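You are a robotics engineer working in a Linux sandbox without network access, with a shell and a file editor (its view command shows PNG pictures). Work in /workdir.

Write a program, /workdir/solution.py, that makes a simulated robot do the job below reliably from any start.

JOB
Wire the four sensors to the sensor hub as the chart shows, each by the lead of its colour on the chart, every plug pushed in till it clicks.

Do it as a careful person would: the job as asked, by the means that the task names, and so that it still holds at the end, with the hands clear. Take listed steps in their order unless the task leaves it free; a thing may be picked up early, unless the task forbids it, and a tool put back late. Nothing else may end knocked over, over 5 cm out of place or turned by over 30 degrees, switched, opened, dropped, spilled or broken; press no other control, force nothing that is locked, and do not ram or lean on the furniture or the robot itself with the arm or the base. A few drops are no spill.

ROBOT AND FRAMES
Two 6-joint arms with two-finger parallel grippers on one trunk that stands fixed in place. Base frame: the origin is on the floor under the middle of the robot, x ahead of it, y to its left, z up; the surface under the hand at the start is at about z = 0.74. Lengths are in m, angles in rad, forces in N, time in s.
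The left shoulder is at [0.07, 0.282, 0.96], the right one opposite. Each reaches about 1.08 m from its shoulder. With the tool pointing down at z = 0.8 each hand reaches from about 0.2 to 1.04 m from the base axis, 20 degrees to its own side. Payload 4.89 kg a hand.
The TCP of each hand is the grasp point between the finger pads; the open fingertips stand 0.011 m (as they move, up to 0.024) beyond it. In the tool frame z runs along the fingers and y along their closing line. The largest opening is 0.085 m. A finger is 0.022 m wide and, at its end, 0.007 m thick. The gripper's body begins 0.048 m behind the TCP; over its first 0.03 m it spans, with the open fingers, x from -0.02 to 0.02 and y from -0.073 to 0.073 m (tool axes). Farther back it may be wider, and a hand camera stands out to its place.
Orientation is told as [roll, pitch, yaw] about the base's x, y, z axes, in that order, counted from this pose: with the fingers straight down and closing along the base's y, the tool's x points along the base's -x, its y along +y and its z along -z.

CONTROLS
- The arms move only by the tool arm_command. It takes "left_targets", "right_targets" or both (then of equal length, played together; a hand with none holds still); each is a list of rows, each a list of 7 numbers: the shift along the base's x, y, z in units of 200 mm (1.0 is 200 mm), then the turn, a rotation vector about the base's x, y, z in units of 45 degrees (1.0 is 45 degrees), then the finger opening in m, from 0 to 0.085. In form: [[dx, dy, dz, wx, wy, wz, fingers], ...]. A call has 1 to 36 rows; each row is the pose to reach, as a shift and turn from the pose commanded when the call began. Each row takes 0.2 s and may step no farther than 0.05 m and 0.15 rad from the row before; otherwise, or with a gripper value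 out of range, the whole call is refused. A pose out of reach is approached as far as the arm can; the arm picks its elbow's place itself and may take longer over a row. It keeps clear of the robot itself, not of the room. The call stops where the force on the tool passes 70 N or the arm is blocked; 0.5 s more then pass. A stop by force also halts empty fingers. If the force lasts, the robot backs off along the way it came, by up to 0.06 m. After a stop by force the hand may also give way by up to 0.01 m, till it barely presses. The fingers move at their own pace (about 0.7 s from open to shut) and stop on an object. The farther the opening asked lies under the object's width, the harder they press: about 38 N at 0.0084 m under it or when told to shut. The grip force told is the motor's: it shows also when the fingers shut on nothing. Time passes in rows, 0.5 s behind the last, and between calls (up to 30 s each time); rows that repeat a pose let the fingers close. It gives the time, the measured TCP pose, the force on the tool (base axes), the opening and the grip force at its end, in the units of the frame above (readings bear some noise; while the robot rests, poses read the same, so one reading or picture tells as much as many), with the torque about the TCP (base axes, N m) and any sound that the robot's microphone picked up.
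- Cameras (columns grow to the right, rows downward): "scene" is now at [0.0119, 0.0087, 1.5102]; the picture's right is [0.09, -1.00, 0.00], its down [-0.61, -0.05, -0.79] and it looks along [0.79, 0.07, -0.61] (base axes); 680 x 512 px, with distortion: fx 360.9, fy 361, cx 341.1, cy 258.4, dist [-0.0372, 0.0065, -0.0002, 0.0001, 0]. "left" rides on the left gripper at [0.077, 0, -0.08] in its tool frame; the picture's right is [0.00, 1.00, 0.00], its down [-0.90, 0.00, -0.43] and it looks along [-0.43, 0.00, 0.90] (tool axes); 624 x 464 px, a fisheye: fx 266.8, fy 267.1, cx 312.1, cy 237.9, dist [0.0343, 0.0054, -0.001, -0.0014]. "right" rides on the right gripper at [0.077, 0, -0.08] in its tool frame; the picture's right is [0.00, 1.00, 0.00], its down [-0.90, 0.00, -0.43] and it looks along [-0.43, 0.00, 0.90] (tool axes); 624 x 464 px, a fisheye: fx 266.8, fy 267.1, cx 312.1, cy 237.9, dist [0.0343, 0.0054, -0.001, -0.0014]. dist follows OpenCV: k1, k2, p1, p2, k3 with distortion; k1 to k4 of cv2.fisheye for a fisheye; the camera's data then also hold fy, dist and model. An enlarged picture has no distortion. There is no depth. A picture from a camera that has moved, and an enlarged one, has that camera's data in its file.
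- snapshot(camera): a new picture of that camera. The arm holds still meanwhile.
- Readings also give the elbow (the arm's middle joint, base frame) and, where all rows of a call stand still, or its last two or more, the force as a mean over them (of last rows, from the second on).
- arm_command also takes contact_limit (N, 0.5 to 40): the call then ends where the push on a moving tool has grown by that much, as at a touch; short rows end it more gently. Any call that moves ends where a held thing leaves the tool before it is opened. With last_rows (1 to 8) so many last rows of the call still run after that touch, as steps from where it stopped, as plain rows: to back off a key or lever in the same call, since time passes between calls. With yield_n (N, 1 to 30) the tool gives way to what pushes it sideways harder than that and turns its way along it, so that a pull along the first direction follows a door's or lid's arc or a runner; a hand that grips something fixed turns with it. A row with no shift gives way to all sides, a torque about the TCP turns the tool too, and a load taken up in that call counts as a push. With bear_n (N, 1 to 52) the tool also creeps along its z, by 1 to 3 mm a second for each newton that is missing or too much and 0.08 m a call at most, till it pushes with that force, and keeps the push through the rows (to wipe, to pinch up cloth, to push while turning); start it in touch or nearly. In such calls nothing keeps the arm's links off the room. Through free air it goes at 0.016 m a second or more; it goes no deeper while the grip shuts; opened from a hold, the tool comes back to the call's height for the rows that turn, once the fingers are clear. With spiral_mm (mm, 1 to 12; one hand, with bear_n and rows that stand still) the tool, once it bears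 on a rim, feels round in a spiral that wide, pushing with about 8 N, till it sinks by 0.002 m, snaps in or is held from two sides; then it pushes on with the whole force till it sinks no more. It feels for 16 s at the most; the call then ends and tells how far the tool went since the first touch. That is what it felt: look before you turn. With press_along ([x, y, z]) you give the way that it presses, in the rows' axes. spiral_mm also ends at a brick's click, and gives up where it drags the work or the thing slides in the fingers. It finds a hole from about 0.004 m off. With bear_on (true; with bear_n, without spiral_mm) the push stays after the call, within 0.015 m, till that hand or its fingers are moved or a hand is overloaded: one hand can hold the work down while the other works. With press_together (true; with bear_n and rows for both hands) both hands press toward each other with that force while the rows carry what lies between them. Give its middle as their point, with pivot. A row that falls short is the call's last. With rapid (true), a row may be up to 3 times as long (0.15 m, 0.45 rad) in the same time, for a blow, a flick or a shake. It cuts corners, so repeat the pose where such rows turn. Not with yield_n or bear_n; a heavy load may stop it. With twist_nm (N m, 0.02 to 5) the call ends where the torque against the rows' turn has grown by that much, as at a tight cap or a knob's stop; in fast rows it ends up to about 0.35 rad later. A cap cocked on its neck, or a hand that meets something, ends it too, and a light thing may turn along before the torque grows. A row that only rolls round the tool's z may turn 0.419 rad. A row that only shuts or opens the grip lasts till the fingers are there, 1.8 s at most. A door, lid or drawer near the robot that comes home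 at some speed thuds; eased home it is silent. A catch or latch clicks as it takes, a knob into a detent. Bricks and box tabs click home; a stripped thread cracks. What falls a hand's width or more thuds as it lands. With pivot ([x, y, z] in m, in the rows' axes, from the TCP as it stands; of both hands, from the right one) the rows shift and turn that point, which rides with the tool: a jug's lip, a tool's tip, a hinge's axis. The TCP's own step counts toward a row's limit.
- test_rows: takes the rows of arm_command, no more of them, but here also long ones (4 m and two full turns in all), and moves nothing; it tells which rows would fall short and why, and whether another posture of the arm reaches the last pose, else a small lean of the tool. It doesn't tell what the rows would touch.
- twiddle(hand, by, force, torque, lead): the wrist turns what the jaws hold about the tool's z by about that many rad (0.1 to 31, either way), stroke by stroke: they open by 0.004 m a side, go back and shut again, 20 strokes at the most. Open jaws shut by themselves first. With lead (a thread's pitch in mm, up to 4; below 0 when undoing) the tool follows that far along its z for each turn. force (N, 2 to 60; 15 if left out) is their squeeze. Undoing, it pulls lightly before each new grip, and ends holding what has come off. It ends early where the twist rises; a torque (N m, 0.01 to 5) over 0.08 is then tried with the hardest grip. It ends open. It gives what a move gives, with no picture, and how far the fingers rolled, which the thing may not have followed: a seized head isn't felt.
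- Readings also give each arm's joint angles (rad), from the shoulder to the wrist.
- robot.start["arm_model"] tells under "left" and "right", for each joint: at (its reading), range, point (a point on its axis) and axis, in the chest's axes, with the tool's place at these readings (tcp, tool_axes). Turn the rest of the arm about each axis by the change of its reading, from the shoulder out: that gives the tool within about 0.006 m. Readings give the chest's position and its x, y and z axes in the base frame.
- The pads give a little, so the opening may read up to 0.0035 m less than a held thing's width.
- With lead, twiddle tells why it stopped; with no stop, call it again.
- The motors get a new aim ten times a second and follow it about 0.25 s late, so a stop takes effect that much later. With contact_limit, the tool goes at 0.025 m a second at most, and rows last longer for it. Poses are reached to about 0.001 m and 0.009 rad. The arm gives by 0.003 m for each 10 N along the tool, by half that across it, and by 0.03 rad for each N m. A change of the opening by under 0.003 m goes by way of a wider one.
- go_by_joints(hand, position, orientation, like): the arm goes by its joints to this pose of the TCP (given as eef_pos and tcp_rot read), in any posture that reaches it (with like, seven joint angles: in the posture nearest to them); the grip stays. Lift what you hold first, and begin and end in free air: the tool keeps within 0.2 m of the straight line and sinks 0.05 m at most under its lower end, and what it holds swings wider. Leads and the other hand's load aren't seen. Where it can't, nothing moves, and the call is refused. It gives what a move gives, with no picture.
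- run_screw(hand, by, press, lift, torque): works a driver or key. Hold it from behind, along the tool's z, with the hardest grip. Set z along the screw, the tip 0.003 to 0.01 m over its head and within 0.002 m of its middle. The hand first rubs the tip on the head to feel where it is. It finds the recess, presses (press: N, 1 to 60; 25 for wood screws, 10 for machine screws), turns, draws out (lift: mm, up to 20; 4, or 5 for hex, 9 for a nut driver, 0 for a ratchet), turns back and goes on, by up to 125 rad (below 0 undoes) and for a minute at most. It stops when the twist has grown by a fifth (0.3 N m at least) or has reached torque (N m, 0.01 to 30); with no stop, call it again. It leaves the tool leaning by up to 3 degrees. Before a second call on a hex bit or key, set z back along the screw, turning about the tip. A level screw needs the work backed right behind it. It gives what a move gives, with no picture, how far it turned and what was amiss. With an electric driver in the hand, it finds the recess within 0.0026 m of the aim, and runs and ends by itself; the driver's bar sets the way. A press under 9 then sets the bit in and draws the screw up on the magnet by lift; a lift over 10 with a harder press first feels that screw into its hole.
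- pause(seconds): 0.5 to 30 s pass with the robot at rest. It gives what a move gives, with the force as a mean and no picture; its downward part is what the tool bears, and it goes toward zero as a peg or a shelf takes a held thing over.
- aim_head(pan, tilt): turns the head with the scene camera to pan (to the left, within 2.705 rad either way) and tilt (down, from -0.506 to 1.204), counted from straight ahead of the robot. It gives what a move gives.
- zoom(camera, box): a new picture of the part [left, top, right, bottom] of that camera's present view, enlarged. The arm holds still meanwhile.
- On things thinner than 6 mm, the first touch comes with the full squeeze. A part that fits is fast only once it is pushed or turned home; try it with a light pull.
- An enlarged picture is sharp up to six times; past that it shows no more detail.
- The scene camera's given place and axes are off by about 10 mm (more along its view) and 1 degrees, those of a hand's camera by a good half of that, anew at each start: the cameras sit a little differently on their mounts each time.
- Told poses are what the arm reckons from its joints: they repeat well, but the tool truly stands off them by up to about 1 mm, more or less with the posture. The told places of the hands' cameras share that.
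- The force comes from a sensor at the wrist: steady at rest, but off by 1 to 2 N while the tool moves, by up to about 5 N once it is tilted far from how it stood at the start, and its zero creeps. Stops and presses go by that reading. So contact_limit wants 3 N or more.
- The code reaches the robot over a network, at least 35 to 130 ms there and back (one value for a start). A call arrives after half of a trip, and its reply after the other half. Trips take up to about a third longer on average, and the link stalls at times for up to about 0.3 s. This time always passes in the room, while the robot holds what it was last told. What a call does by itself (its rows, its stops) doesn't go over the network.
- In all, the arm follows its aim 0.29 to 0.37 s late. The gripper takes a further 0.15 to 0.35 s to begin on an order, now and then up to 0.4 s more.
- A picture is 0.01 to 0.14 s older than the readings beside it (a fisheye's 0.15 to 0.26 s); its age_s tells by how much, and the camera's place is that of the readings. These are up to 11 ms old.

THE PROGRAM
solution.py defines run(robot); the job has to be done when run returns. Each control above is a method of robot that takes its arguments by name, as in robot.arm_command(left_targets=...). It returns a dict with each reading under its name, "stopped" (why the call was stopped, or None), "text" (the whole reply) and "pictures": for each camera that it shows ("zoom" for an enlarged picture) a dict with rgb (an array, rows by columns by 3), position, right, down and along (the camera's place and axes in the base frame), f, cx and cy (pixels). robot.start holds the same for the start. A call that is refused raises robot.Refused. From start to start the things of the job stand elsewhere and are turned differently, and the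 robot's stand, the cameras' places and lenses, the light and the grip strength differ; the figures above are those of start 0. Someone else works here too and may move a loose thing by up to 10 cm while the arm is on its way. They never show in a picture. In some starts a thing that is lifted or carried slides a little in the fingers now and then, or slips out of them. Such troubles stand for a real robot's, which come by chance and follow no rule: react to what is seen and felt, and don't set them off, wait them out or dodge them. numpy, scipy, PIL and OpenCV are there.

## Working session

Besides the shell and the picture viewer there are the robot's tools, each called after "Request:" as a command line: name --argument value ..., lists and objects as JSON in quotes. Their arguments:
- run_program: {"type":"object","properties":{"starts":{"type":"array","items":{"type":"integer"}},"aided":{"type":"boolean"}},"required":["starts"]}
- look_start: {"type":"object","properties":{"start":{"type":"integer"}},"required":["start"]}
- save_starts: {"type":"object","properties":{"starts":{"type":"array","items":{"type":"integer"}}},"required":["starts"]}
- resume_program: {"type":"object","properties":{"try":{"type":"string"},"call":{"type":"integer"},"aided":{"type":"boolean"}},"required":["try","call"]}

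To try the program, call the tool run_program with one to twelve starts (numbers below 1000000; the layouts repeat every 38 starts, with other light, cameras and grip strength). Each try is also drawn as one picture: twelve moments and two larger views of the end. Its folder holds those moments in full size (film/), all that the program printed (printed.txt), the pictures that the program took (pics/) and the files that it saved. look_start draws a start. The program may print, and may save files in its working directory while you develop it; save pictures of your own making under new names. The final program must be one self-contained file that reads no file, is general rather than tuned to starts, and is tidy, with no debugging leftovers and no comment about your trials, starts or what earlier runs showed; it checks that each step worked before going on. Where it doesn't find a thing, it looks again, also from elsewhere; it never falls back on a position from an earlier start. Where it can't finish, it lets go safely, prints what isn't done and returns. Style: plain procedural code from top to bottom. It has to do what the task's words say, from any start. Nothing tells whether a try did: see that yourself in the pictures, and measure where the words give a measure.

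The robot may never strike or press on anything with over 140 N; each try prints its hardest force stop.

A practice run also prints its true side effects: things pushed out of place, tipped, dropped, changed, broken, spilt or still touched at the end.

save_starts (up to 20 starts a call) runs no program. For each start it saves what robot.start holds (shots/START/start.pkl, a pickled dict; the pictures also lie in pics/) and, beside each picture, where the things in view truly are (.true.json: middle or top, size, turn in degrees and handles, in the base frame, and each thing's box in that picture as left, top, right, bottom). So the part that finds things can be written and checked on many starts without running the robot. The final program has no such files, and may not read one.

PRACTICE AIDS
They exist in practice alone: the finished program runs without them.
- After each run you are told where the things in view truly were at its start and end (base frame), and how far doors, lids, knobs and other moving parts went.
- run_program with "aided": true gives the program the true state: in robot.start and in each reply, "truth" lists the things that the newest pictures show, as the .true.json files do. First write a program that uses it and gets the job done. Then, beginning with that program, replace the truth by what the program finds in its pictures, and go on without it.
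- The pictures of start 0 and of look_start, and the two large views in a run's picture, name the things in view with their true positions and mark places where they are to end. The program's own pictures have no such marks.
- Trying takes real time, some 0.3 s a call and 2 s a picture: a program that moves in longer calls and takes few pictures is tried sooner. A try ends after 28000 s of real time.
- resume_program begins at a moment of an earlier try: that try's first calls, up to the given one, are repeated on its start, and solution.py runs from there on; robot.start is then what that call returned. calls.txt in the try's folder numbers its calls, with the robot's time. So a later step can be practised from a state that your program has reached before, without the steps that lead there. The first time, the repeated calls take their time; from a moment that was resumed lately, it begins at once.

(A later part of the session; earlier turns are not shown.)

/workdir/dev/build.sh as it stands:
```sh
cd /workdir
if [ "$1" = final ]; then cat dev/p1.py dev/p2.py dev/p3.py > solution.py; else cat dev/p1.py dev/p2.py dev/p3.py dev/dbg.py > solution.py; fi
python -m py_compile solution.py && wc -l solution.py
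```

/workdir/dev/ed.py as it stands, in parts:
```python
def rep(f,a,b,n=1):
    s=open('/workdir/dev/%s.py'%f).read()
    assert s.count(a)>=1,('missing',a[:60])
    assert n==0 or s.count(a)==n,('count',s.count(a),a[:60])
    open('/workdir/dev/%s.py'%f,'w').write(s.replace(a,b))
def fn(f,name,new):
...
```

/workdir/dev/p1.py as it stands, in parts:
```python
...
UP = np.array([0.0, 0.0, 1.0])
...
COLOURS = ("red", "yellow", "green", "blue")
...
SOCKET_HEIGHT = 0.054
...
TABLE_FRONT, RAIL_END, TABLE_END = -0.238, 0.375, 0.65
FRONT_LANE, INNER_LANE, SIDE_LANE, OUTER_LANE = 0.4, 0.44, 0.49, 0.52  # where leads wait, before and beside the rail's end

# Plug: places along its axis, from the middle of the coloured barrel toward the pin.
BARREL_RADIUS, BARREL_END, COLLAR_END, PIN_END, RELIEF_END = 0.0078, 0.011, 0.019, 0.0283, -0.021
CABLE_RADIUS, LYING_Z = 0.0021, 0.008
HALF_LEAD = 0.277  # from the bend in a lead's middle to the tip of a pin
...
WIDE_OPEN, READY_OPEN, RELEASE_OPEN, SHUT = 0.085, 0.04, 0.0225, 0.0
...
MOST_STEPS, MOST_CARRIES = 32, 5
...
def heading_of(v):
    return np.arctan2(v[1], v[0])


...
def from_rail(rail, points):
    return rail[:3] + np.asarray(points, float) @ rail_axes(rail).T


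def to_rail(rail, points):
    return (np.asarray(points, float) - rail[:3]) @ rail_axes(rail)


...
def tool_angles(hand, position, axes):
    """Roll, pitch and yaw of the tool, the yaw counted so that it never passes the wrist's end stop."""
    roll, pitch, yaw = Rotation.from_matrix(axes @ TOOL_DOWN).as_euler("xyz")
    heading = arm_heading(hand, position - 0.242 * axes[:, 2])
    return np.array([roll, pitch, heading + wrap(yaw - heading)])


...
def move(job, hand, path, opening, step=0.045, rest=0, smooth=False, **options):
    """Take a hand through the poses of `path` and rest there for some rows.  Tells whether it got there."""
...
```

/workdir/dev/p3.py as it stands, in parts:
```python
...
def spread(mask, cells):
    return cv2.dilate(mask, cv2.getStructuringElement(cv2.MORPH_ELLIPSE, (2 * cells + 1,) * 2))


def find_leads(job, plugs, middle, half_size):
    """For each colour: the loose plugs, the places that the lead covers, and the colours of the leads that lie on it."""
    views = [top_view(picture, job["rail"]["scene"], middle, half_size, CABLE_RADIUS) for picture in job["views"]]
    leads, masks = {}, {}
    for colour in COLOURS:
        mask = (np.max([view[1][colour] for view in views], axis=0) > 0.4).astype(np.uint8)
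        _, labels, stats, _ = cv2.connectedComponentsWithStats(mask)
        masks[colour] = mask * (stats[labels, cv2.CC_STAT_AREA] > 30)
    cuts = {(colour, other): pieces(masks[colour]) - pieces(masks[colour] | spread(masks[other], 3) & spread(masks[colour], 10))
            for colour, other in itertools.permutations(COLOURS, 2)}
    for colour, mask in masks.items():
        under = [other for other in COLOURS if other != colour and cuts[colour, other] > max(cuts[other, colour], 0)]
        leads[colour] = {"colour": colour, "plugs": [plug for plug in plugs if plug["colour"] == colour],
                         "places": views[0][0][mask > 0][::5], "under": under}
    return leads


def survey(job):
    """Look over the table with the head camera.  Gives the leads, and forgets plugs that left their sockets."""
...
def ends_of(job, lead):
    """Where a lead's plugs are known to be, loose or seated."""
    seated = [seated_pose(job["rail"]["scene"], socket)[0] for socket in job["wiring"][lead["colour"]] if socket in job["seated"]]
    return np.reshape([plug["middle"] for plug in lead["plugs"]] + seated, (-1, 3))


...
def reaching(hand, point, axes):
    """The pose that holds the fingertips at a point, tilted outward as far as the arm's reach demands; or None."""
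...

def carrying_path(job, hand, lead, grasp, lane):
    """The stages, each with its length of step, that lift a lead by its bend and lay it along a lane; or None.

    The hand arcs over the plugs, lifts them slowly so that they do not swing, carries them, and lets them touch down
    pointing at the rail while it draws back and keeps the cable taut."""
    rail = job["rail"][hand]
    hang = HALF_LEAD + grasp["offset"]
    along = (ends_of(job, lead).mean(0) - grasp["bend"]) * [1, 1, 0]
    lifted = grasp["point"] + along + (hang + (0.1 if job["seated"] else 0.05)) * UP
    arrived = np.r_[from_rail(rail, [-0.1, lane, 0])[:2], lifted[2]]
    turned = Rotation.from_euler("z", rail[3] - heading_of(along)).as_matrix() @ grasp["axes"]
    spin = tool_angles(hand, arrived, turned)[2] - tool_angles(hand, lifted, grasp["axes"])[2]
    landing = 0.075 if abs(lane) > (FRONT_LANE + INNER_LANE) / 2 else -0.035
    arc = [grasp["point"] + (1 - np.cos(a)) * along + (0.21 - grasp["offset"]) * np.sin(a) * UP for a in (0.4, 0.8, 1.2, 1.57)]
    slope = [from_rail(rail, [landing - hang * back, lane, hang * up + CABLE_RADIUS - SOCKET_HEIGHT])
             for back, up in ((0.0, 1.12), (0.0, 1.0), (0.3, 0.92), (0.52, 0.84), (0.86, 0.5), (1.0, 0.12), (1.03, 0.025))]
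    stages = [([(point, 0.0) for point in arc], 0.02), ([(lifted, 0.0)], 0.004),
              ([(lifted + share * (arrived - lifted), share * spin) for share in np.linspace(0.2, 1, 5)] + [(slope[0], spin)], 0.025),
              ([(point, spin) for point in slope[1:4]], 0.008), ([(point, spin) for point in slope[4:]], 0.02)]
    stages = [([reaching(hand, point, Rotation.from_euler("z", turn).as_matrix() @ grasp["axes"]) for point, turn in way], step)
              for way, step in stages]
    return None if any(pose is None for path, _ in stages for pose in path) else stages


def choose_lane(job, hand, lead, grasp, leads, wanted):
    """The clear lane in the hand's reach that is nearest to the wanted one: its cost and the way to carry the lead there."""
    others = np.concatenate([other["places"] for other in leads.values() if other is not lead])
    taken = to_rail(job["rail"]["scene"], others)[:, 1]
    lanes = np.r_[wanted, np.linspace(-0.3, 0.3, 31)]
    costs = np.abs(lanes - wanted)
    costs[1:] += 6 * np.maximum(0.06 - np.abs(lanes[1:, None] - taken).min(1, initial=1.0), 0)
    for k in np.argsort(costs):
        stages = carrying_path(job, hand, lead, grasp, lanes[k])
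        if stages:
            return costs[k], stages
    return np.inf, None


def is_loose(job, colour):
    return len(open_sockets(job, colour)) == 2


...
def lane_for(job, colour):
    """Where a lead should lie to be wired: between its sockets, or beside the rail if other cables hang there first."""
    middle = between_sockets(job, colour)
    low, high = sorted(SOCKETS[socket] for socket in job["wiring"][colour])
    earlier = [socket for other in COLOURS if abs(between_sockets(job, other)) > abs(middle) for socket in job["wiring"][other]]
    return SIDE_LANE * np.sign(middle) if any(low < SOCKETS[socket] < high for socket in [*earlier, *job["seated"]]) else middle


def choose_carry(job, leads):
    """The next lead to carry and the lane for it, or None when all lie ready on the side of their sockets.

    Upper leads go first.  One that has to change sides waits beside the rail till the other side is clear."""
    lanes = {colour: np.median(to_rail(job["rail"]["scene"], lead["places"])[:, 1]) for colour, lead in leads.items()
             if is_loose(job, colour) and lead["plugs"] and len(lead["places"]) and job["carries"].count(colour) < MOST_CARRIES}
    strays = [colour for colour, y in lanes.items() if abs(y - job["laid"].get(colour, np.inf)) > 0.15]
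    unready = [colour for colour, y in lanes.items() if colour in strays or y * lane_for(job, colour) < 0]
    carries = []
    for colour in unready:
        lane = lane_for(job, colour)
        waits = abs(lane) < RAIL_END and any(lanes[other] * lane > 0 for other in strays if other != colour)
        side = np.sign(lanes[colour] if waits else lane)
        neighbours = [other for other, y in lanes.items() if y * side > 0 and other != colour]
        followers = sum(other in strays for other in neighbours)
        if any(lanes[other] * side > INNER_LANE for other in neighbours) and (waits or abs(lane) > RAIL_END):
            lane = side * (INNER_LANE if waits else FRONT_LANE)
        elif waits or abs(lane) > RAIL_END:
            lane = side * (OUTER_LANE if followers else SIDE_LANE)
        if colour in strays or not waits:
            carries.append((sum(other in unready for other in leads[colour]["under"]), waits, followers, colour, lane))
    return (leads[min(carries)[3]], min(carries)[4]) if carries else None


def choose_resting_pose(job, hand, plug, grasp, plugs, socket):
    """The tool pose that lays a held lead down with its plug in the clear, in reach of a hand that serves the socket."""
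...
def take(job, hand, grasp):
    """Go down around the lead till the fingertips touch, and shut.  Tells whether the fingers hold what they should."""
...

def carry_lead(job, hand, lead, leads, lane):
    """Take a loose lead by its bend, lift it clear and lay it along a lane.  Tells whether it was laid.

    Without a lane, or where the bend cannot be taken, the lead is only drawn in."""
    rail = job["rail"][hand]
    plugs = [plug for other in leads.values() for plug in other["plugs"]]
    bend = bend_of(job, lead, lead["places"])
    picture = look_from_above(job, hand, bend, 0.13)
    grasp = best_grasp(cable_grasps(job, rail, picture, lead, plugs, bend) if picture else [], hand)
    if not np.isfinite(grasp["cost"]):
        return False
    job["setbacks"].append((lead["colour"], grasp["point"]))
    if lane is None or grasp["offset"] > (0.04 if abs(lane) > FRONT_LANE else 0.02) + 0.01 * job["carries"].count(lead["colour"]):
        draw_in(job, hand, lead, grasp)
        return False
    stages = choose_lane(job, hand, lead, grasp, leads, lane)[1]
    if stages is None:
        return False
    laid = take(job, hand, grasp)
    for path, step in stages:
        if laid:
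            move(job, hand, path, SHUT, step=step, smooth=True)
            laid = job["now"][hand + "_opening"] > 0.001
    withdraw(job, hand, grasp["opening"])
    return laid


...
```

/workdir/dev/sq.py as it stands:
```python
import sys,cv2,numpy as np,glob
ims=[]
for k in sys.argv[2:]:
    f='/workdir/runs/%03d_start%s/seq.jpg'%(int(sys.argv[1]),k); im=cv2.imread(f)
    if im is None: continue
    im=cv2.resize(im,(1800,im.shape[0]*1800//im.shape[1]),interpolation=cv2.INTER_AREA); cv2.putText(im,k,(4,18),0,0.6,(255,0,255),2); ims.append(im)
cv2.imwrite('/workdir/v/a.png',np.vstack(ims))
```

Request:
run_program --starts '[3,7,9,11,16,28,34,14]'

```text
start 3: the program ran to its end; ended at 126 s after 70 calls; force stops 0; side effects: sl yellow lead is still touched; sl green lead is still touched; picture: runs/027_start3/film.png
truly, at the start (base frame, m): yellow lead middle [0.641, -0.153, 0.744]; yellow plug middle [0.621, 0.001, 0.748], turned -20.0 degrees; yellow plug middle [0.671, -0.016, 0.748], turned -165.0 degrees; green lead middle [0.656, 0.297, 0.744]; green plug middle [0.615, 0.147, 0.748], turned 174.0 degrees; green plug middle [0.661, 0.157, 0.748], turned 176.0 degrees; red lead middle [0.638, -0.073, 0.743]; red plug middle [0.661, 0.081, 0.748], turned -10.0 degrees; red plug middle [0.701, 0.053, 0.748], turned 161.0 degrees; blue lead middle [0.694, 0.302, 0.745]; blue plug middle [0.747, 0.161, 0.748], turned 22.0 degrees; blue plug middle [0.784, 0.188, 0.748], turned 33.0 degrees
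truly, at the end (base frame, m): yellow lead middle [0.445, -0.597, 1.024]; yellow plug middle [0.406, -0.587, 0.885], turned -103.0 degrees; yellow plug middle [0.48, -0.599, 0.872], turned -104.0 degrees; green lead middle [0.45, 0.6, 1.021]; green plug middle [0.418, 0.607, 0.863], turned -103.0 degrees; green plug middle [0.488, 0.59, 0.887], turned -104.0 degrees; red lead middle [0.651, -0.076, 0.743]; red plug middle [0.662, 0.081, 0.748], turned 163.0 degrees; red plug middle [0.701, 0.052, 0.748], turned -13.0 degrees; blue lead middle [0.739, 0.425, 0.743]; blue plug middle [0.738, 0.274, 0.748], turned -173.0 degrees; blue plug middle [0.759, 0.286, 0.748], turned 3.0 degrees
green left blue [array([-31.,  92.]), array([-68.,  65.])] -> [array([-75., 178.]), array([-54., 191.])]
yellow left red [array([-114.,  -51.]), array([-153.,  -22.])] -> [array([-153.,  -22.]), array([-114.,  -51.])]

start 7: the program ran to its end; ended at 86 s after 51 calls; force stops 0; side effects: sl yellow lead is still touched; picture: runs/027_start7/film.png
truly, at the start (base frame, m): yellow lead middle [0.647, -0.303, 0.745]; yellow plug middle [0.636, -0.149, 0.748], turned -14.0 degrees; yellow plug middle [0.684, -0.168, 0.748], turned -152.0 degrees; green lead middle [0.619, 0.075, 0.743]; green plug middle [0.629, -0.085, 0.748], turned 7.0 degrees; green plug middle [0.672, -0.05, 0.748], turned 14.0 degrees; red lead middle [0.678, -0.308, 0.744]; red plug middle [0.728, -0.162, 0.748], turned 155.0 degrees; red plug middle [0.762, -0.195, 0.748], turned 156.0 degrees; blue lead middle [0.738, 0.109, 0.743]; blue plug middle [0.749, -0.044, 0.748], turned -171.0 degrees; blue plug middle [0.79, -0.024, 0.748], turned 17.0 degrees
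truly, at the end (base frame, m): yellow lead middle [0.448, -0.599, 1.023]; yellow plug middle [0.407, -0.598, 0.872], turned -89.0 degrees; yellow plug middle [0.485, -0.594, 0.883], turned -90.0 degrees; green lead middle [0.619, 0.075, 0.743]; green plug middle [0.629, -0.085, 0.748], turned 7.0 degrees; green plug middle [0.672, -0.05, 0.748], turned 14.0 degrees; red lead middle [0.734, -0.455, 0.743]; red plug middle [0.717, -0.309, 0.748], turned -4.0 degrees; red plug middle [0.738, -0.311, 0.748], turned 5.0 degrees; blue lead middle [0.738, 0.109, 0.743]; blue plug middle [0.749, -0.044, 0.748], turned -171.0 degrees; blue plug middle [0.79, -0.024, 0.748], turned 17.0 degrees
yellow left red [array([-88., -66.]), array([-54., -99.])] -> [array([ -76., -215.]), array([ -97., -213.])]

start 9: the program ran to its end; ended at 124 s after 70 calls; force stops 0; side effects: sl red lead is still touched; sl blue lead is still touched; picture: runs/027_start9/film.png
truly, at the start (base frame, m): yellow lead middle [0.7, -0.193, 0.743]; yellow plug middle [0.628, -0.055, 0.748], turned 24.0 degrees; yellow plug middle [0.677, -0.055, 0.748], turned 17.0 degrees; green lead middle [0.721, 0.322, 0.743]; green plug middle [0.638, 0.19, 0.748], turned 156.0 degrees; green plug middle [0.687, 0.186, 0.748], turned 156.0 degrees; red lead middle [0.77, -0.301, 0.744]; red plug middle [0.767, -0.148, 0.748], turned 177.0 degrees; red plug middle [0.792, -0.164, 0.748], turned 178.0 degrees; blue lead middle [0.72, 0.212, 0.744]; blue plug middle [0.737, 0.056, 0.748], turned -147.0 degrees; blue plug middle [0.767, 0.095, 0.748], turned 34.0 degrees
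truly, at the end (base frame, m): yellow lead middle [0.696, -0.194, 0.743]; yellow plug middle [0.628, -0.055, 0.748], turned -161.0 degrees; yellow plug middle [0.677, -0.055, 0.748], turned -168.0 degrees; green lead middle [0.713, 0.428, 0.743]; green plug middle [0.654, 0.276, 0.748], turned -10.0 degrees; green plug middle [0.679, 0.306, 0.748], turned -30.0 degrees; red lead middle [0.45, -0.6, 1.021]; red plug middle [0.418, -0.596, 0.87], turned -98.0 degrees; red plug middle [0.482, -0.602, 0.88], turned -98.0 degrees; blue lead middle [0.448, 0.601, 1.023]; blue plug middle [0.418, 0.601, 0.86], turned -89.0 degrees; blue plug middle [0.492, 0.599, 0.899], turned -88.0 degrees
blue left green [array([-174.,  194.]), array([-125.,  190.])] -> [array([-159.,  280.]), array([-132.,  310.])]
red left yellow [array([-185.,  -58.]), array([-136.,  -59.])] -> [array([-136.,  -59.]), array([-184.,  -59.])]

start 11: the program ran to its end; ended at 83 s after 51 calls; force stops 0; side effects: sl blue lead is still touched; picture: runs/027_start11/film.png
truly, at the start (base frame, m): yellow lead middle [0.645, -0.133, 0.743]; yellow plug middle [0.611, 0.019, 0.748], turned 19.0 degrees; yellow plug middle [0.658, 0.006, 0.748], turned 5.0 degrees; green lead middle [0.694, 0.349, 0.743]; green plug middle [0.631, 0.206, 0.748], turned 164.0 degrees; green plug middle [0.68, 0.209, 0.748], turned -171.0 degrees; red lead middle [0.728, -0.135, 0.743]; red plug middle [0.708, 0.019, 0.748], turned 0.0 degrees; red plug middle [0.754, 0.003, 0.748], turned 0.0 degrees; blue lead middle [0.719, 0.247, 0.744]; blue plug middle [0.693, 0.093, 0.748], turned 178.0 degrees; blue plug middle [0.74, 0.108, 0.748], turned -1.0 degrees
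truly, at the end (base frame, m): yellow lead middle [0.645, -0.133, 0.743]; yellow plug middle [0.611, 0.019, 0.748], turned 19.0 degrees; yellow plug middle [0.658, 0.006, 0.748], turned 5.0 degrees; green lead middle [0.68, 0.392, 0.743]; green plug middle [0.639, 0.23, 0.748], turned 163.0 degrees; green plug middle [0.685, 0.267, 0.748], turned -18.0 degrees; red lead middle [0.728, -0.135, 0.743]; red plug middle [0.708, 0.019, 0.748], turned 0.0 degrees; red plug middle [0.754, 0.003, 0.748], turned 0.0 degrees; blue lead middle [0.447, 0.596, 1.027]; blue plug middle [0.415, 0.561, 0.894], turned -43.0 degrees; blue plug middle [0.471, 0.62, 0.868], turned -43.0 degrees
blue left green [array([-133.,  163.]), array([-181.,  161.])] -> [array([-173.,  186.]), array([-128.,  221.])]

start 16: the program ran to its end; ended at 82 s after 51 calls; force stops 0; side effects: sl red lead is still touched; picture: runs/027_start16/film.png
truly, at the start (base frame, m): yellow lead middle [0.729, -0.176, 0.744]; yellow plug middle [0.678, -0.029, 0.748], turned 11.0 degrees; yellow plug middle [0.726, -0.037, 0.748], turned 8.0 degrees; green lead middle [0.712, 0.284, 0.743]; green plug middle [0.671, 0.134, 0.748], turned 172.0 degrees; green plug middle [0.718, 0.144, 0.748], turned 172.0 degrees; red lead middle [0.751, -0.24, 0.746]; red plug middle [0.792, -0.094, 0.748], turned -29.0 degrees; red plug middle [0.822, -0.116, 0.748], turned -28.0 degrees; blue lead middle [0.79, 0.173, 0.743]; blue plug middle [0.707, 0.042, 0.748], turned 156.0 degrees; blue plug middle [0.755, 0.037, 0.748], turned -24.0 degrees
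truly, at the end (base frame, m): yellow lead middle [0.668, -0.344, 0.745]; yellow plug middle [0.696, -0.196, 0.748], turned -50.0 degrees; yellow plug middle [0.716, -0.214, 0.748], turned 158.0 degrees; green lead middle [0.712, 0.284, 0.743]; green plug middle [0.671, 0.134, 0.748], turned 172.0 degrees; green plug middle [0.718, 0.144, 0.748], turned 172.0 degrees; red lead middle [0.446, -0.592, 1.025]; red plug middle [0.409, -0.561, 0.881], turned -101.0 degrees; red plug middle [0.466, -0.598, 0.88], turned -99.0 degrees; blue lead middle [0.79, 0.173, 0.743]; blue plug middle [0.707, 0.042, 0.748], turned 156.0 degrees; blue plug middle [0.755, 0.037, 0.748], turned -24.0 degrees
red left yellow [array([-138.,  -91.]), array([-186.,  -83.])] -> [array([-168., -250.]), array([-149., -267.])]

start 28: the program ran to its end; ended at 86 s after 51 calls; force stops 0; side effects: sl green lead is still touched; picture: runs/027_start28/film.png
truly, at the start (base frame, m): yellow lead middle [0.596, -0.198, 0.742]; yellow plug middle [0.624, -0.045, 0.748], turned -20.0 degrees; yellow plug middle [0.662, -0.075, 0.748], turned -20.0 degrees; green lead middle [0.672, 0.228, 0.744]; green plug middle [0.626, 0.077, 0.748], turned -7.0 degrees; green plug middle [0.687, 0.089, 0.748], turned -9.0 degrees; red lead middle [0.68, -0.283, 0.743]; red plug middle [0.742, -0.141, 0.748], turned -31.0 degrees; red plug middle [0.773, -0.179, 0.748], turned -31.0 degrees; blue lead middle [0.656, 0.199, 0.744]; blue plug middle [0.746, 0.064, 0.748], turned -141.0 degrees; blue plug middle [0.767, 0.124, 0.748], turned 25.0 degrees
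truly, at the end (base frame, m): yellow lead middle [0.596, -0.198, 0.742]; yellow plug middle [0.624, -0.045, 0.748], turned -20.0 degrees; yellow plug middle [0.662, -0.075, 0.748], turned -20.0 degrees; green lead middle [0.441, 0.6, 1.02]; green plug middle [0.403, 0.593, 0.875], turned -82.0 degrees; green plug middle [0.467, 0.607, 0.871], turned -80.0 degrees; red lead middle [0.68, -0.283, 0.743]; red plug middle [0.742, -0.141, 0.748], turned -31.0 degrees; red plug middle [0.773, -0.179, 0.748], turned -31.0 degrees; blue lead middle [0.714, 0.282, 0.745]; blue plug middle [0.706, 0.133, 0.748], turned -9.0 degrees; blue plug middle [0.74, 0.145, 0.748], turned -12.0 degrees
green left blue [array([-71.,  68.]), array([-49., 127.])] -> [array([-107.,  138.]), array([-75., 150.])]

start 34: the program ran to its end; ended at 85 s after 51 calls; force stops 0; side effects: sl blue lead is still touched; picture: runs/027_start34/film.png
truly, at the start (base frame, m): yellow lead middle [0.575, -0.341, 0.731]; yellow plug middle [0.623, -0.194, 0.748], turned -30.0 degrees; yellow plug middle [0.655, -0.23, 0.748], turned -29.0 degrees; green lead middle [0.703, 0.226, 0.743]; green plug middle [0.643, 0.082, 0.748], turned 165.0 degrees; green plug middle [0.691, 0.086, 0.748], turned 163.0 degrees; red lead middle [0.743, -0.36, 0.743]; red plug middle [0.734, -0.205, 0.748], turned -4.0 degrees; red plug middle [0.778, -0.225, 0.748], turned -4.0 degrees; blue lead middle [0.686, 0.13, 0.746]; blue plug middle [0.737, -0.016, 0.748], turned -152.0 degrees; blue plug middle [0.771, 0.02, 0.748], turned 28.0 degrees
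truly, at the end (base frame, m): yellow lead middle [0.575, -0.341, 0.731]; yellow plug middle [0.623, -0.194, 0.748], turned -30.0 degrees; yellow plug middle [0.655, -0.23, 0.748], turned -29.0 degrees; green lead middle [0.706, 0.24, 0.743]; green plug middle [0.643, 0.084, 0.748], turned 91.0 degrees; green plug middle [0.703, 0.115, 0.748], turned -26.0 degrees; red lead middle [0.743, -0.36, 0.743]; red plug middle [0.734, -0.205, 0.748], turned -4.0 degrees; red plug middle [0.778, -0.225, 0.748], turned -4.0 degrees; blue lead middle [0.448, 0.604, 1.024]; blue plug middle [0.408, 0.611, 0.874], turned -80.0 degrees; blue plug middle [0.487, 0.61, 0.884], turned -76.0 degrees
blue left green [array([-169.,  187.]), array([-121.,  191.])] -> [array([-169.,  189.]), array([-109.,  219.])]

start 14: the program ran to its end; ended at 85 s after 51 calls; force stops 0; side effects: sl red lead is still touched; picture: runs/027_start14/film.png
truly, at the start (base frame, m): yellow lead middle [0.704, -0.279, 0.743]; yellow plug middle [0.626, -0.144, 0.748], turned -161.0 degrees; yellow plug middle [0.674, -0.142, 0.748], turned 22.0 degrees; green lead middle [0.586, 0.261, 0.739]; green plug middle [0.635, 0.114, 0.748], turned -152.0 degrees; green plug middle [0.668, 0.149, 0.748], turned -152.0 degrees; red lead middle [0.701, -0.208, 0.748]; red plug middle [0.684, -0.055, 0.748], turned -2.0 degrees; red plug middle [0.73, -0.073, 0.748], turned -1.0 degrees; blue lead middle [0.777, 0.233, 0.743]; blue plug middle [0.734, 0.098, 0.748], turned 148.0 degrees; blue plug middle [0.782, 0.088, 0.748], turned -32.0 degrees
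truly, at the end (base frame, m): yellow lead middle [0.7, -0.281, 0.743]; yellow plug middle [0.626, -0.144, 0.748], turned -158.0 degrees; yellow plug middle [0.674, -0.143, 0.748], turned 22.0 degrees; green lead middle [0.586, 0.261, 0.739]; green plug middle [0.635, 0.114, 0.748], turned -152.0 degrees; green plug middle [0.668, 0.149, 0.748], turned -152.0 degrees; red lead middle [0.449, -0.602, 1.029]; red plug middle [0.418, -0.616, 0.867], turned -73.0 degrees; red plug middle [0.49, -0.59, 0.902], turned -74.0 degrees; blue lead middle [0.777, 0.233, 0.743]; blue plug middle [0.734, 0.098, 0.748], turned 148.0 degrees; blue plug middle [0.782, 0.088, 0.748], turned -32.0 degrees
red left yellow [array([-186., -148.]), array([-139., -145.])] -> [array([-186., -147.]), array([-138., -146.])]
```

```bash
cd /workdir && python dev/sq.py 27 3 7 9 11 16 28 34
```

```text
(no output)
```

View /workdir/v/a.png

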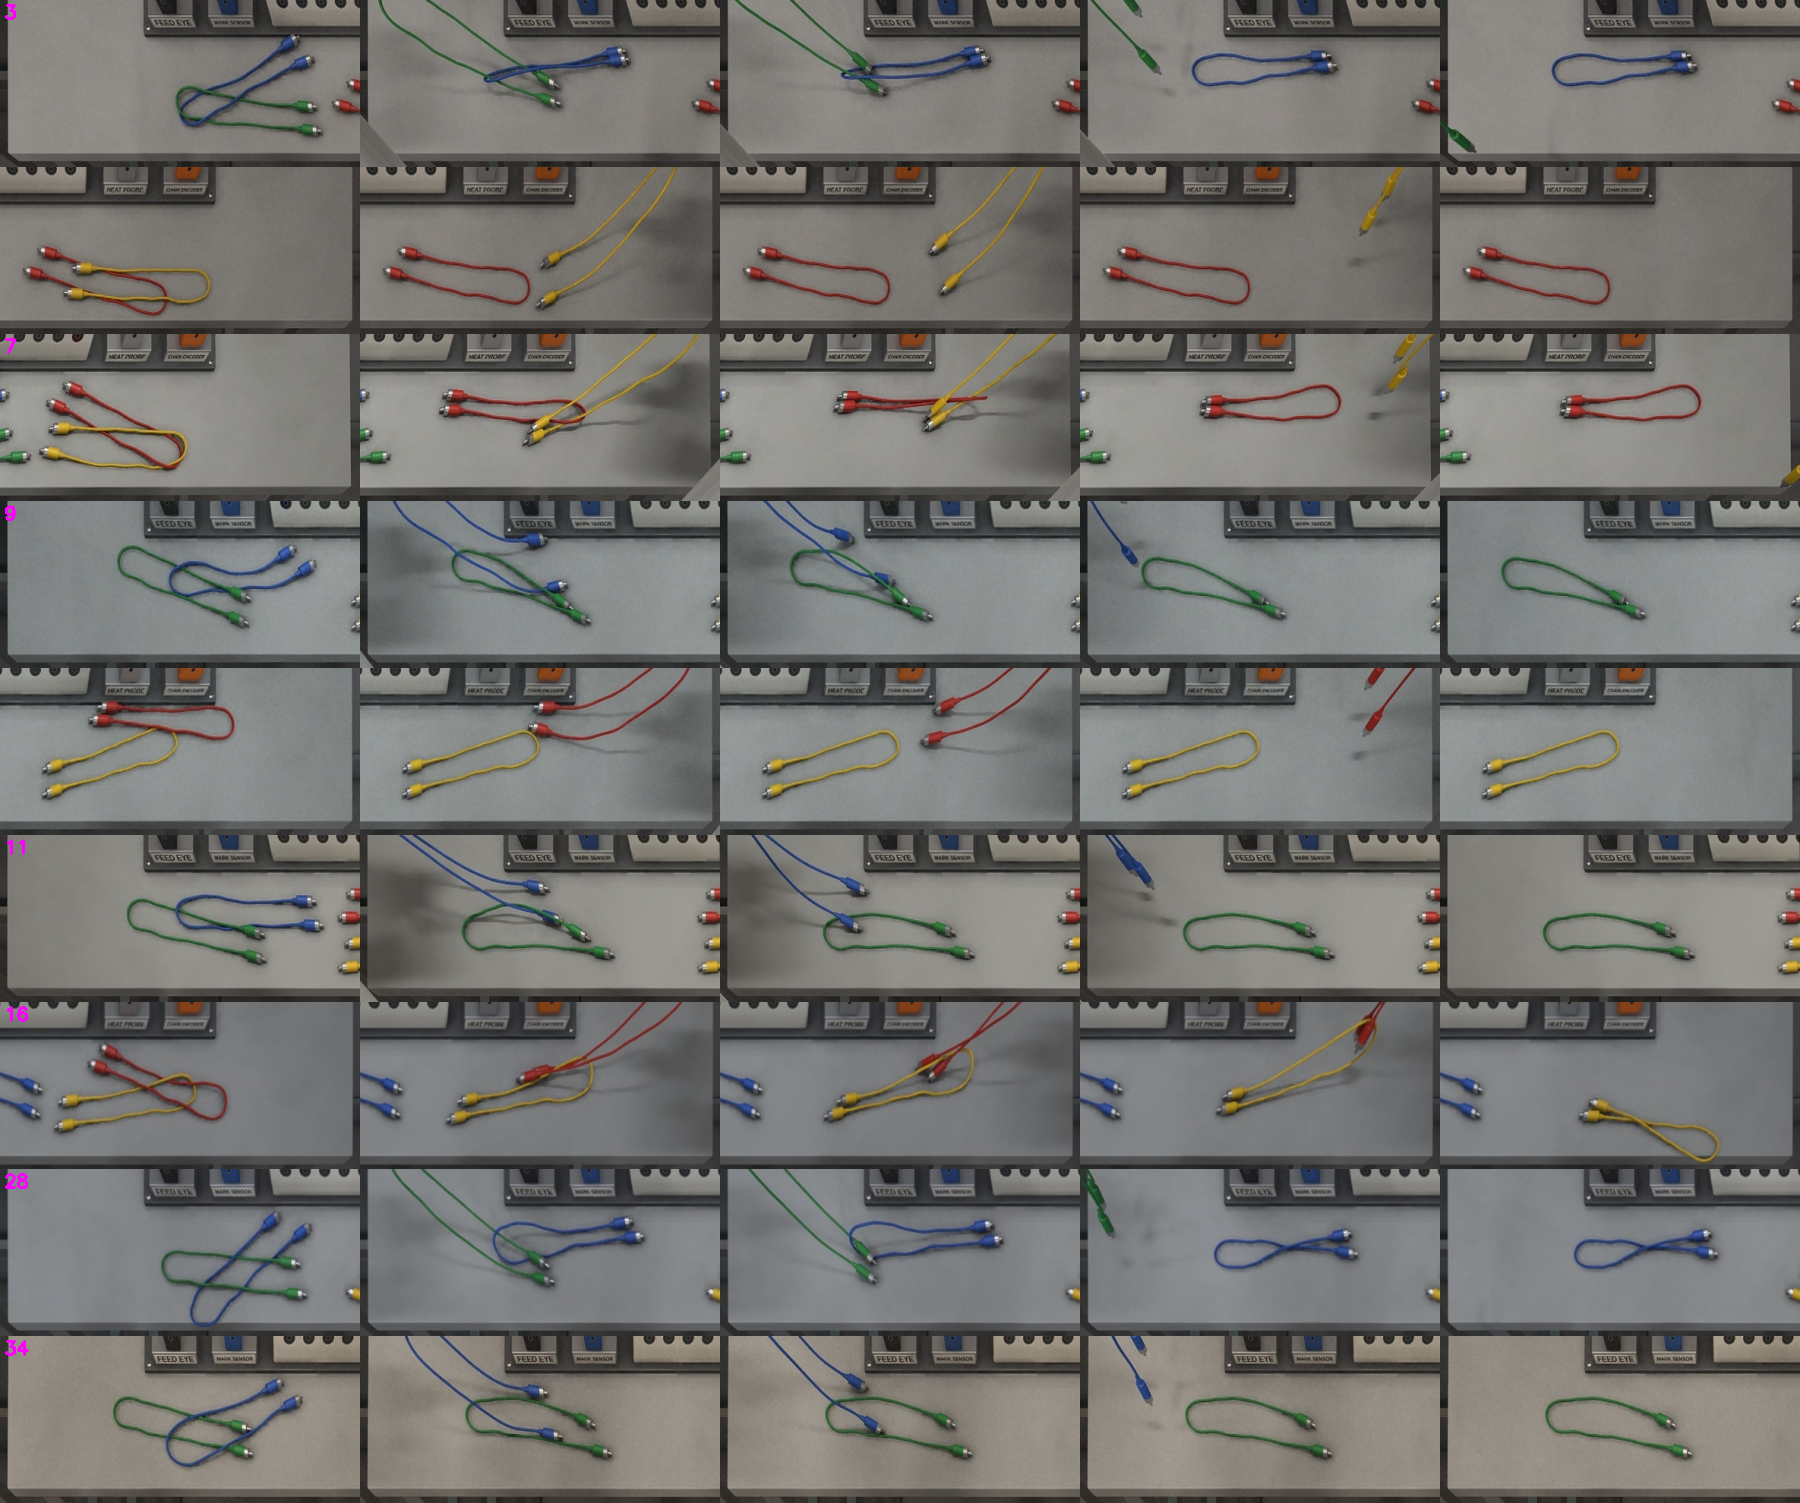

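```bash
cd /workdir && cp dev/p3.py old/p3_023.py && cp dev/p1.py old/p1_023.py && grep -n "def top_view" -A14 dev/p2.py && cat dev/ed.py && python - <<'E'
import sys; sys.path.insert(0,'dev')
from ed import *
f='dev/p3.py'
rep(f,'''    """For each colour: the loose plugs, the places that the lead covers, and the colours of the leads that lie on it."""''',
'''    """For each colour: the loose plugs, the places that the lead covers, whether it touches others and which lie on it."""''')
rep(f,'''        leads[colour] = {"colour": colour, "plugs": [plug for plug in plugs if plug["colour"] == colour],
                         "places": views[0][0][mask > 0][::5], "under": under}''',
'''        touches = any(np.any(spread(mask, 3) & masks[other]) for other in COLOURS if other != colour)
        leads[colour] = {"colour": colour, "plugs": [plug for plug in plugs if plug["colour"] == colour],
                         "places": views[0][0][mask > 0][::5], "touches": touches, "under": under}''')
fn(f,'carrying_path','''def is_tangled(job, lead, grasp):
    """Whether a lead touches another and lies so that it can be drawn out toward the table's end."""
    bend, ends = to_rail(job["rail"]["scene"], [grasp["bend"], ends_of(job, lead).mean(0)])[:, 1]
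    return lead["touches"] and not job["seated"] and np.sign(bend) * (bend - ends) > 0.15


def rising_way(job, rail, lead, grasp):
    """The fingertips' way up till a lead nearly hangs: an arc over its plugs, or a pull that draws it out of a tangle."""
    angles = np.linspace(0, np.pi / 2, 5)[:, None]
    if not is_tangled(job, lead, grasp):
        along = (ends_of(job, lead).mean(0) - grasp["bend"]) * [1, 1, 0]
        return (grasp["point"] + (1 - np.cos(angles)) * along + (0.21 - grasp["offset"]) * np.sin(angles) * UP)[1:]
    x, y, z = to_rail(rail, grasp["point"])
    first, last = np.array([[min(x, -0.05), y, z + 0.03], [-0.08, SIDE_LANE * np.sign(y), z + 0.03]])
    return from_rail(rail, first + np.sin(angles) * (last - first) + (0.18 - grasp["offset"]) * (1 - np.cos(angles)) * UP)


def carrying_path(job, hand, lead, grasp, lane):
    """The stages, each with its length of step, that lift a lead by its bend and lay it along a lane; or None.

    The hand rises, lifts the plugs slowly so that they do not swing, carries them, and lets them touch down pointing
    at the rail while it draws back and keeps the cable taut."""
    rail = job["rail"][hand]
    hang = HALF_LEAD + grasp["offset"]
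    rise = rising_way(job, rail, lead, grasp)
    lifted = np.r_[rise[-1, :2], grasp["point"][2] + hang + (0.1 if job["seated"] else 0.05)]
    arrived = np.r_[from_rail(rail, [-0.1, lane, 0])[:2], lifted[2]]
    turned = Rotation.from_euler("z", rail[3] - heading_of(ends_of(job, lead).mean(0) - grasp["bend"])).as_matrix() @ grasp["axes"]
    spin = tool_angles(hand, arrived, turned)[2] - tool_angles(hand, lifted, grasp["axes"])[2]
    landing = 0.075 if abs(lane) > (FRONT_LANE + INNER_LANE) / 2 else -0.035
    slope = [from_rail(rail, [landing - hang * back, lane, hang * up + CABLE_RADIUS - SOCKET_HEIGHT])
             for back, up in ((0.0, 1.12), (0.0, 1.0), (0.3, 0.92), (0.52, 0.84), (0.86, 0.5), (1.0, 0.12), (1.03, 0.025))]
    stages = [([(point, 0.0) for point in rise], 0.015), ([(lifted, 0.0)], 0.004),
              ([(lifted + share * (arrived - lifted), share * spin) for share in np.linspace(0.2, 1, 5)] + [(slope[0], spin)], 0.025),
              ([(point, spin) for point in slope[1:4]], 0.008), ([(point, spin) for point in slope[4:]], 0.02)]
    stages = [([reaching(hand, point, Rotation.from_euler("z", turn).as_matrix() @ grasp["axes"]) for point, turn in way], step)
              for way, step in stages]
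    return None if any(pose is None for path, _ in stages for pose in path) else stages


def lane_of(job, lead):
    return np.median(to_rail(job["rail"]["scene"], lead["places"])[:, 1])


def is_astray(job, lead):
    """Whether a loose lead lies anywhere but in the lane that it was carried to."""
    colour = lead["colour"]
    return is_loose(job, colour) and len(lead["places"]) > 0 and abs(lane_of(job, lead) - job["laid"].get(colour, np.inf)) > 0.15


def room_in(job, lane, leads):
    """How far the middle line of a lane keeps from some leads."""
    return min([np.abs(to_rail(job["rail"]["scene"], lead["places"])[:, 1] - lane).min(initial=1.0) for lead in leads], default=1.0)
''')
fn(f,'choose_lane','''def choose_lane(job, hand, lead, grasp, leads, wanted):
    """The clear lane in the hand's reach that is nearest to the wanted one: its cost and the way to carry the lead there."""
    others = [other for colour, other in leads.items() if colour != lead["colour"]]
    costs = {lane: abs(lane - wanted) + 20 * max(0.06 - room_in(job, lane, others), 0) for lane in np.linspace(-0.3, 0.3, 31)}
    costs[wanted] = 0.8 * (room_in(job, wanted, [other for other in others if is_astray(job, other)]) < LANE_ROOM)
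    for lane in sorted(costs, key=costs.get):
        stages = carrying_path(job, hand, lead, grasp, lane)
        if stages:
            return costs[lane], stages
    return np.inf, None
''')
fn(f,'choose_carry','''def choose_carry(job, leads):
    """The next lead to carry and the lane for it, or None when all lie ready on the side of their sockets.

    Leads that are neither covered nor kept from their lane go first.  One that has to change sides waits beside the
    rail till the other side is clear."""
    lanes = {colour: lane_of(job, lead) for colour, lead in leads.items()
             if is_loose(job, colour) and lead["plugs"] and len(lead["places"]) and job["carries"].count(colour) < MOST_CARRIES}
    strays = [colour for colour in lanes if is_astray(job, leads[colour])]
    unready = [colour for colour, y in lanes.items() if colour in strays or y * lane_for(job, colour) < 0]
    carries = []
    for colour in unready:
        lane = lane_for(job, colour)
        waits = abs(lane) < RAIL_END and any(lanes[other] * lane > 0 for other in strays if other != colour)
        side = np.sign(lanes[colour] if waits else lane)
        neighbours = [other for other, y in lanes.items() if y * side > 0 and other != colour]
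        followers = [leads[other] for other in neighbours if other in strays]
        if any(lanes[other] * side > INNER_LANE for other in neighbours) and (waits or abs(lane) > RAIL_END):
            lane = side * (INNER_LANE if waits else FRONT_LANE)
        elif waits or abs(lane) > RAIL_END:
            lane = side * (OUTER_LANE if followers else SIDE_LANE)
        if colour in strays or not waits:
            covered = sum(other in unready for other in leads[colour]["under"])
            carries.append((covered, room_in(job, lane, followers) < LANE_ROOM, waits, len(followers), colour, lane))
    return (leads[min(carries)[-2]], min(carries)[-1]) if carries else None
''')
rep(f,'''    laid = take(job, hand, grasp)
    for path, step in stages:
        if laid:
            move(job, hand, path, SHUT, step=step, smooth=True)
            laid = job["now"][hand + "_opening"] > 0.001
    withdraw''','''    laid = take(job, hand, grasp) and follow(job, hand, stages[:2])
    if laid and is_tangled(job, lead, grasp):
        stages = choose_lane(job, hand, lead, grasp, survey(job), lane)[1]
    laid = laid and follow(job, hand, stages[2:])
    withdraw''')
rep(f,'''def carry_lead(job''','''def follow(job, hand, stages):
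    """Take a held cable through some stages of its way.  Tells whether it is still held."""
    for path, step in stages:
        move(job, hand, path, SHUT, step=step, smooth=True)
        if job["now"][hand + "_opening"] < 0.001:
            return False
    return True


def carry_lead(job''')
rep('dev/p1.py','''# where leads wait, before and beside the rail's end
''','''# where leads wait, before and beside the rail's end
LANE_ROOM = 0.04  # a lead that lies nearer than this to a lane's middle line blocks it
''')
E
sh dev/build.sh; sed -n 1,60p dev/t11.py
```

```text
103:def top_view(picture, rail, middle, half_size, height):
104-    """A grid of millimetres at some height over the table around `middle`, and where each colour shows on it."""
105-    xs, ys = (np.arange(-half, half, 0.001) for half in half_size)
106-    points = grid(np.r_[middle[:2], table_height(rail) + height], np.array([1.0, 0, 0]), np.array([0, 1.0, 0]), xs, ys)
107-    masks = sample(picture, np.dstack([picture["mask"][colour] for colour in COLOURS]), points) * open_table(rail, points)[..., None]
108-    return points, dict(zip(COLOURS, np.moveaxis(masks, -1, 0)))
109-
110-
111-def find_plugs(picture, colour, points, mask):
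112-    """The plugs of a colour that a top view shows: (score, middle, axis)."""
113-    density = cv2.GaussianBlur(mask, (0, 0), 5.0)
114-    tops = (density == cv2.dilate(density, np.ones((13, 13), np.uint8))) & (density > 0.42)
115-    found = []
116-    for place in points[tops][np.argsort(-density[tops])][:10]:
117-        heading, score = 0.0, 0.0
def rep(f,a,b,n=1):
    s=open('/workdir/dev/%s.py'%f).read()
    assert s.count(a)>=1,('missing',a[:60])
    assert n==0 or s.count(a)==n,('count',s.count(a),a[:60])
    open('/workdir/dev/%s.py'%f,'w').write(s.replace(a,b))
def fn(f,name,new):
    "replace top-level function"
    import re
    s=open('/workdir/dev/%s.py'%f).read()
    i=s.index('\ndef %s('%name)+1
    m=re.search(r'\n\n\n(?=\S)',s[i:])
    j=i+m.start() if m else len(s.rstrip('\n'))
    new=new.strip('\n')
    s=s[:i]+new+s[j:] if new else s[:i]+s[j+3:]
    open('/workdir/dev/%s.py'%f,'w').write(s)
1417 solution.py
# smoke test: replays saved surveys with a stub robot
import sys,pickle,time,os; sys.path.insert(0,'/workdir/dev')
from common import *
os.makedirs('/tmp/smoke',exist_ok=True); os.chdir('/tmp/smoke')
exec(open('/workdir/solution.py').read())
class Stub:
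    def __init__(s,start,views): s.start=start; s.now=dict(start); s.views=views; s.k=0
    def arm_command(s,**k):
        for h in SIDE:
            if h+'_targets' in k:
                rows=np.array(k[h+'_targets']); assert len(rows)<=36
                d=np.diff(np.r_[np.zeros((1,7)),rows],axis=0); assert np.linalg.norm(d[:,:3],axis=1).max()*0.2<=0.05
                R=Rotation.from_rotvec(np.r_[np.zeros((1,3)),rows[:,3:6]]*np.pi/4); assert (R[1:]*R[:-1].inv()).magnitude().max()<=0.15
                r=rows[-1]; s.now=dict(s.now); s.now[h+'_eef_pos']=np.array(s.now[h+'_eef_pos'])+0.2*r[:3]
                s.now[h+'_tcp_rot']=(Rotation.from_rotvec(r[3:6]*np.pi/4)*Rotation.from_euler('xyz',s.now[h+'_tcp_rot'])).as_euler('xyz')
                s.now[h+'_opening']=max(r[6],0.004); s.now['stopped']=None; s.now['time_s']+=0.2*len(rows)+0.5
        return s.now
    def zoom(s,camera,box):
        if camera=='scene': s.k+=1; return {'pictures':{'zoom':dict(s.views[(s.k-1)%3])}}
        p=best_view(s.views,np.array(s.now[camera+'_eef_pos'])*[1,1,0]+[0,0,0.74]); return {'pictures':{'zoom':corrected(p,s.fix)}}
run_=int(sys.argv[1])
for a in sys.argv[2:]:
    k,steps=a.split(':')
    d='/workdir/runs/%03d_start%s/'%(run_,k)
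    fs=[f for f in sorted(glob.glob(d+'pics/*zoom.json')) if json.load(open(f))['position'][2]>1.4][2:]
    for n in map(int,steps.split(',')):
        job=pickle.load(open(d+'job%02d.pkl'%n,'rb')); start=pickle.load(open('/workdir/shots/0/start.pkl','rb'))
        rb=Stub(start,[load(f) for f in fs[3*n-3:3*n]]); rb.fix=job['fix']['scene']
        job.update({'robot':rb,'now':start,'sounds':[],'head':load(glob.glob(d+'pics/*_scene.png')[-1]),'given up':set()}); job.setdefault('carries',[])
        job['fix']=dict(job['fix'],left=np.zeros(6),right=np.zeros(6))
        for h in SIDE: park(job,h)
        leads=survey(job)
        if os.environ.get('HIDE'):
            for l in leads.values(): l['plugs']=[]
        pending=[c for c in COLOURS if open_sockets(job,c)]
        LOG('=====',k,n); do_next_step(job,leads,sorted(pending,key=lambda c:(is_loose(job,c),-abs(between_sockets(job,c)))))
os.system(r"grep -v 'SURVEY\|fit q\|under {}' log.txt | cut -c1-150"); _print(_N)Traceback (most recent call last):
  File "<stdin>", line 4, in <module>
  File "/workdir/dev/ed.py", line 2, in rep
    s=open('/workdir/dev/%s.py'%f).read()
      ~~~~^^^^^^^^^^^^^^^^^^^^^^^^
FileNotFoundError: [Errno 2] No such file or directory: '/workdir/dev/dev/p3.py.py'
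```

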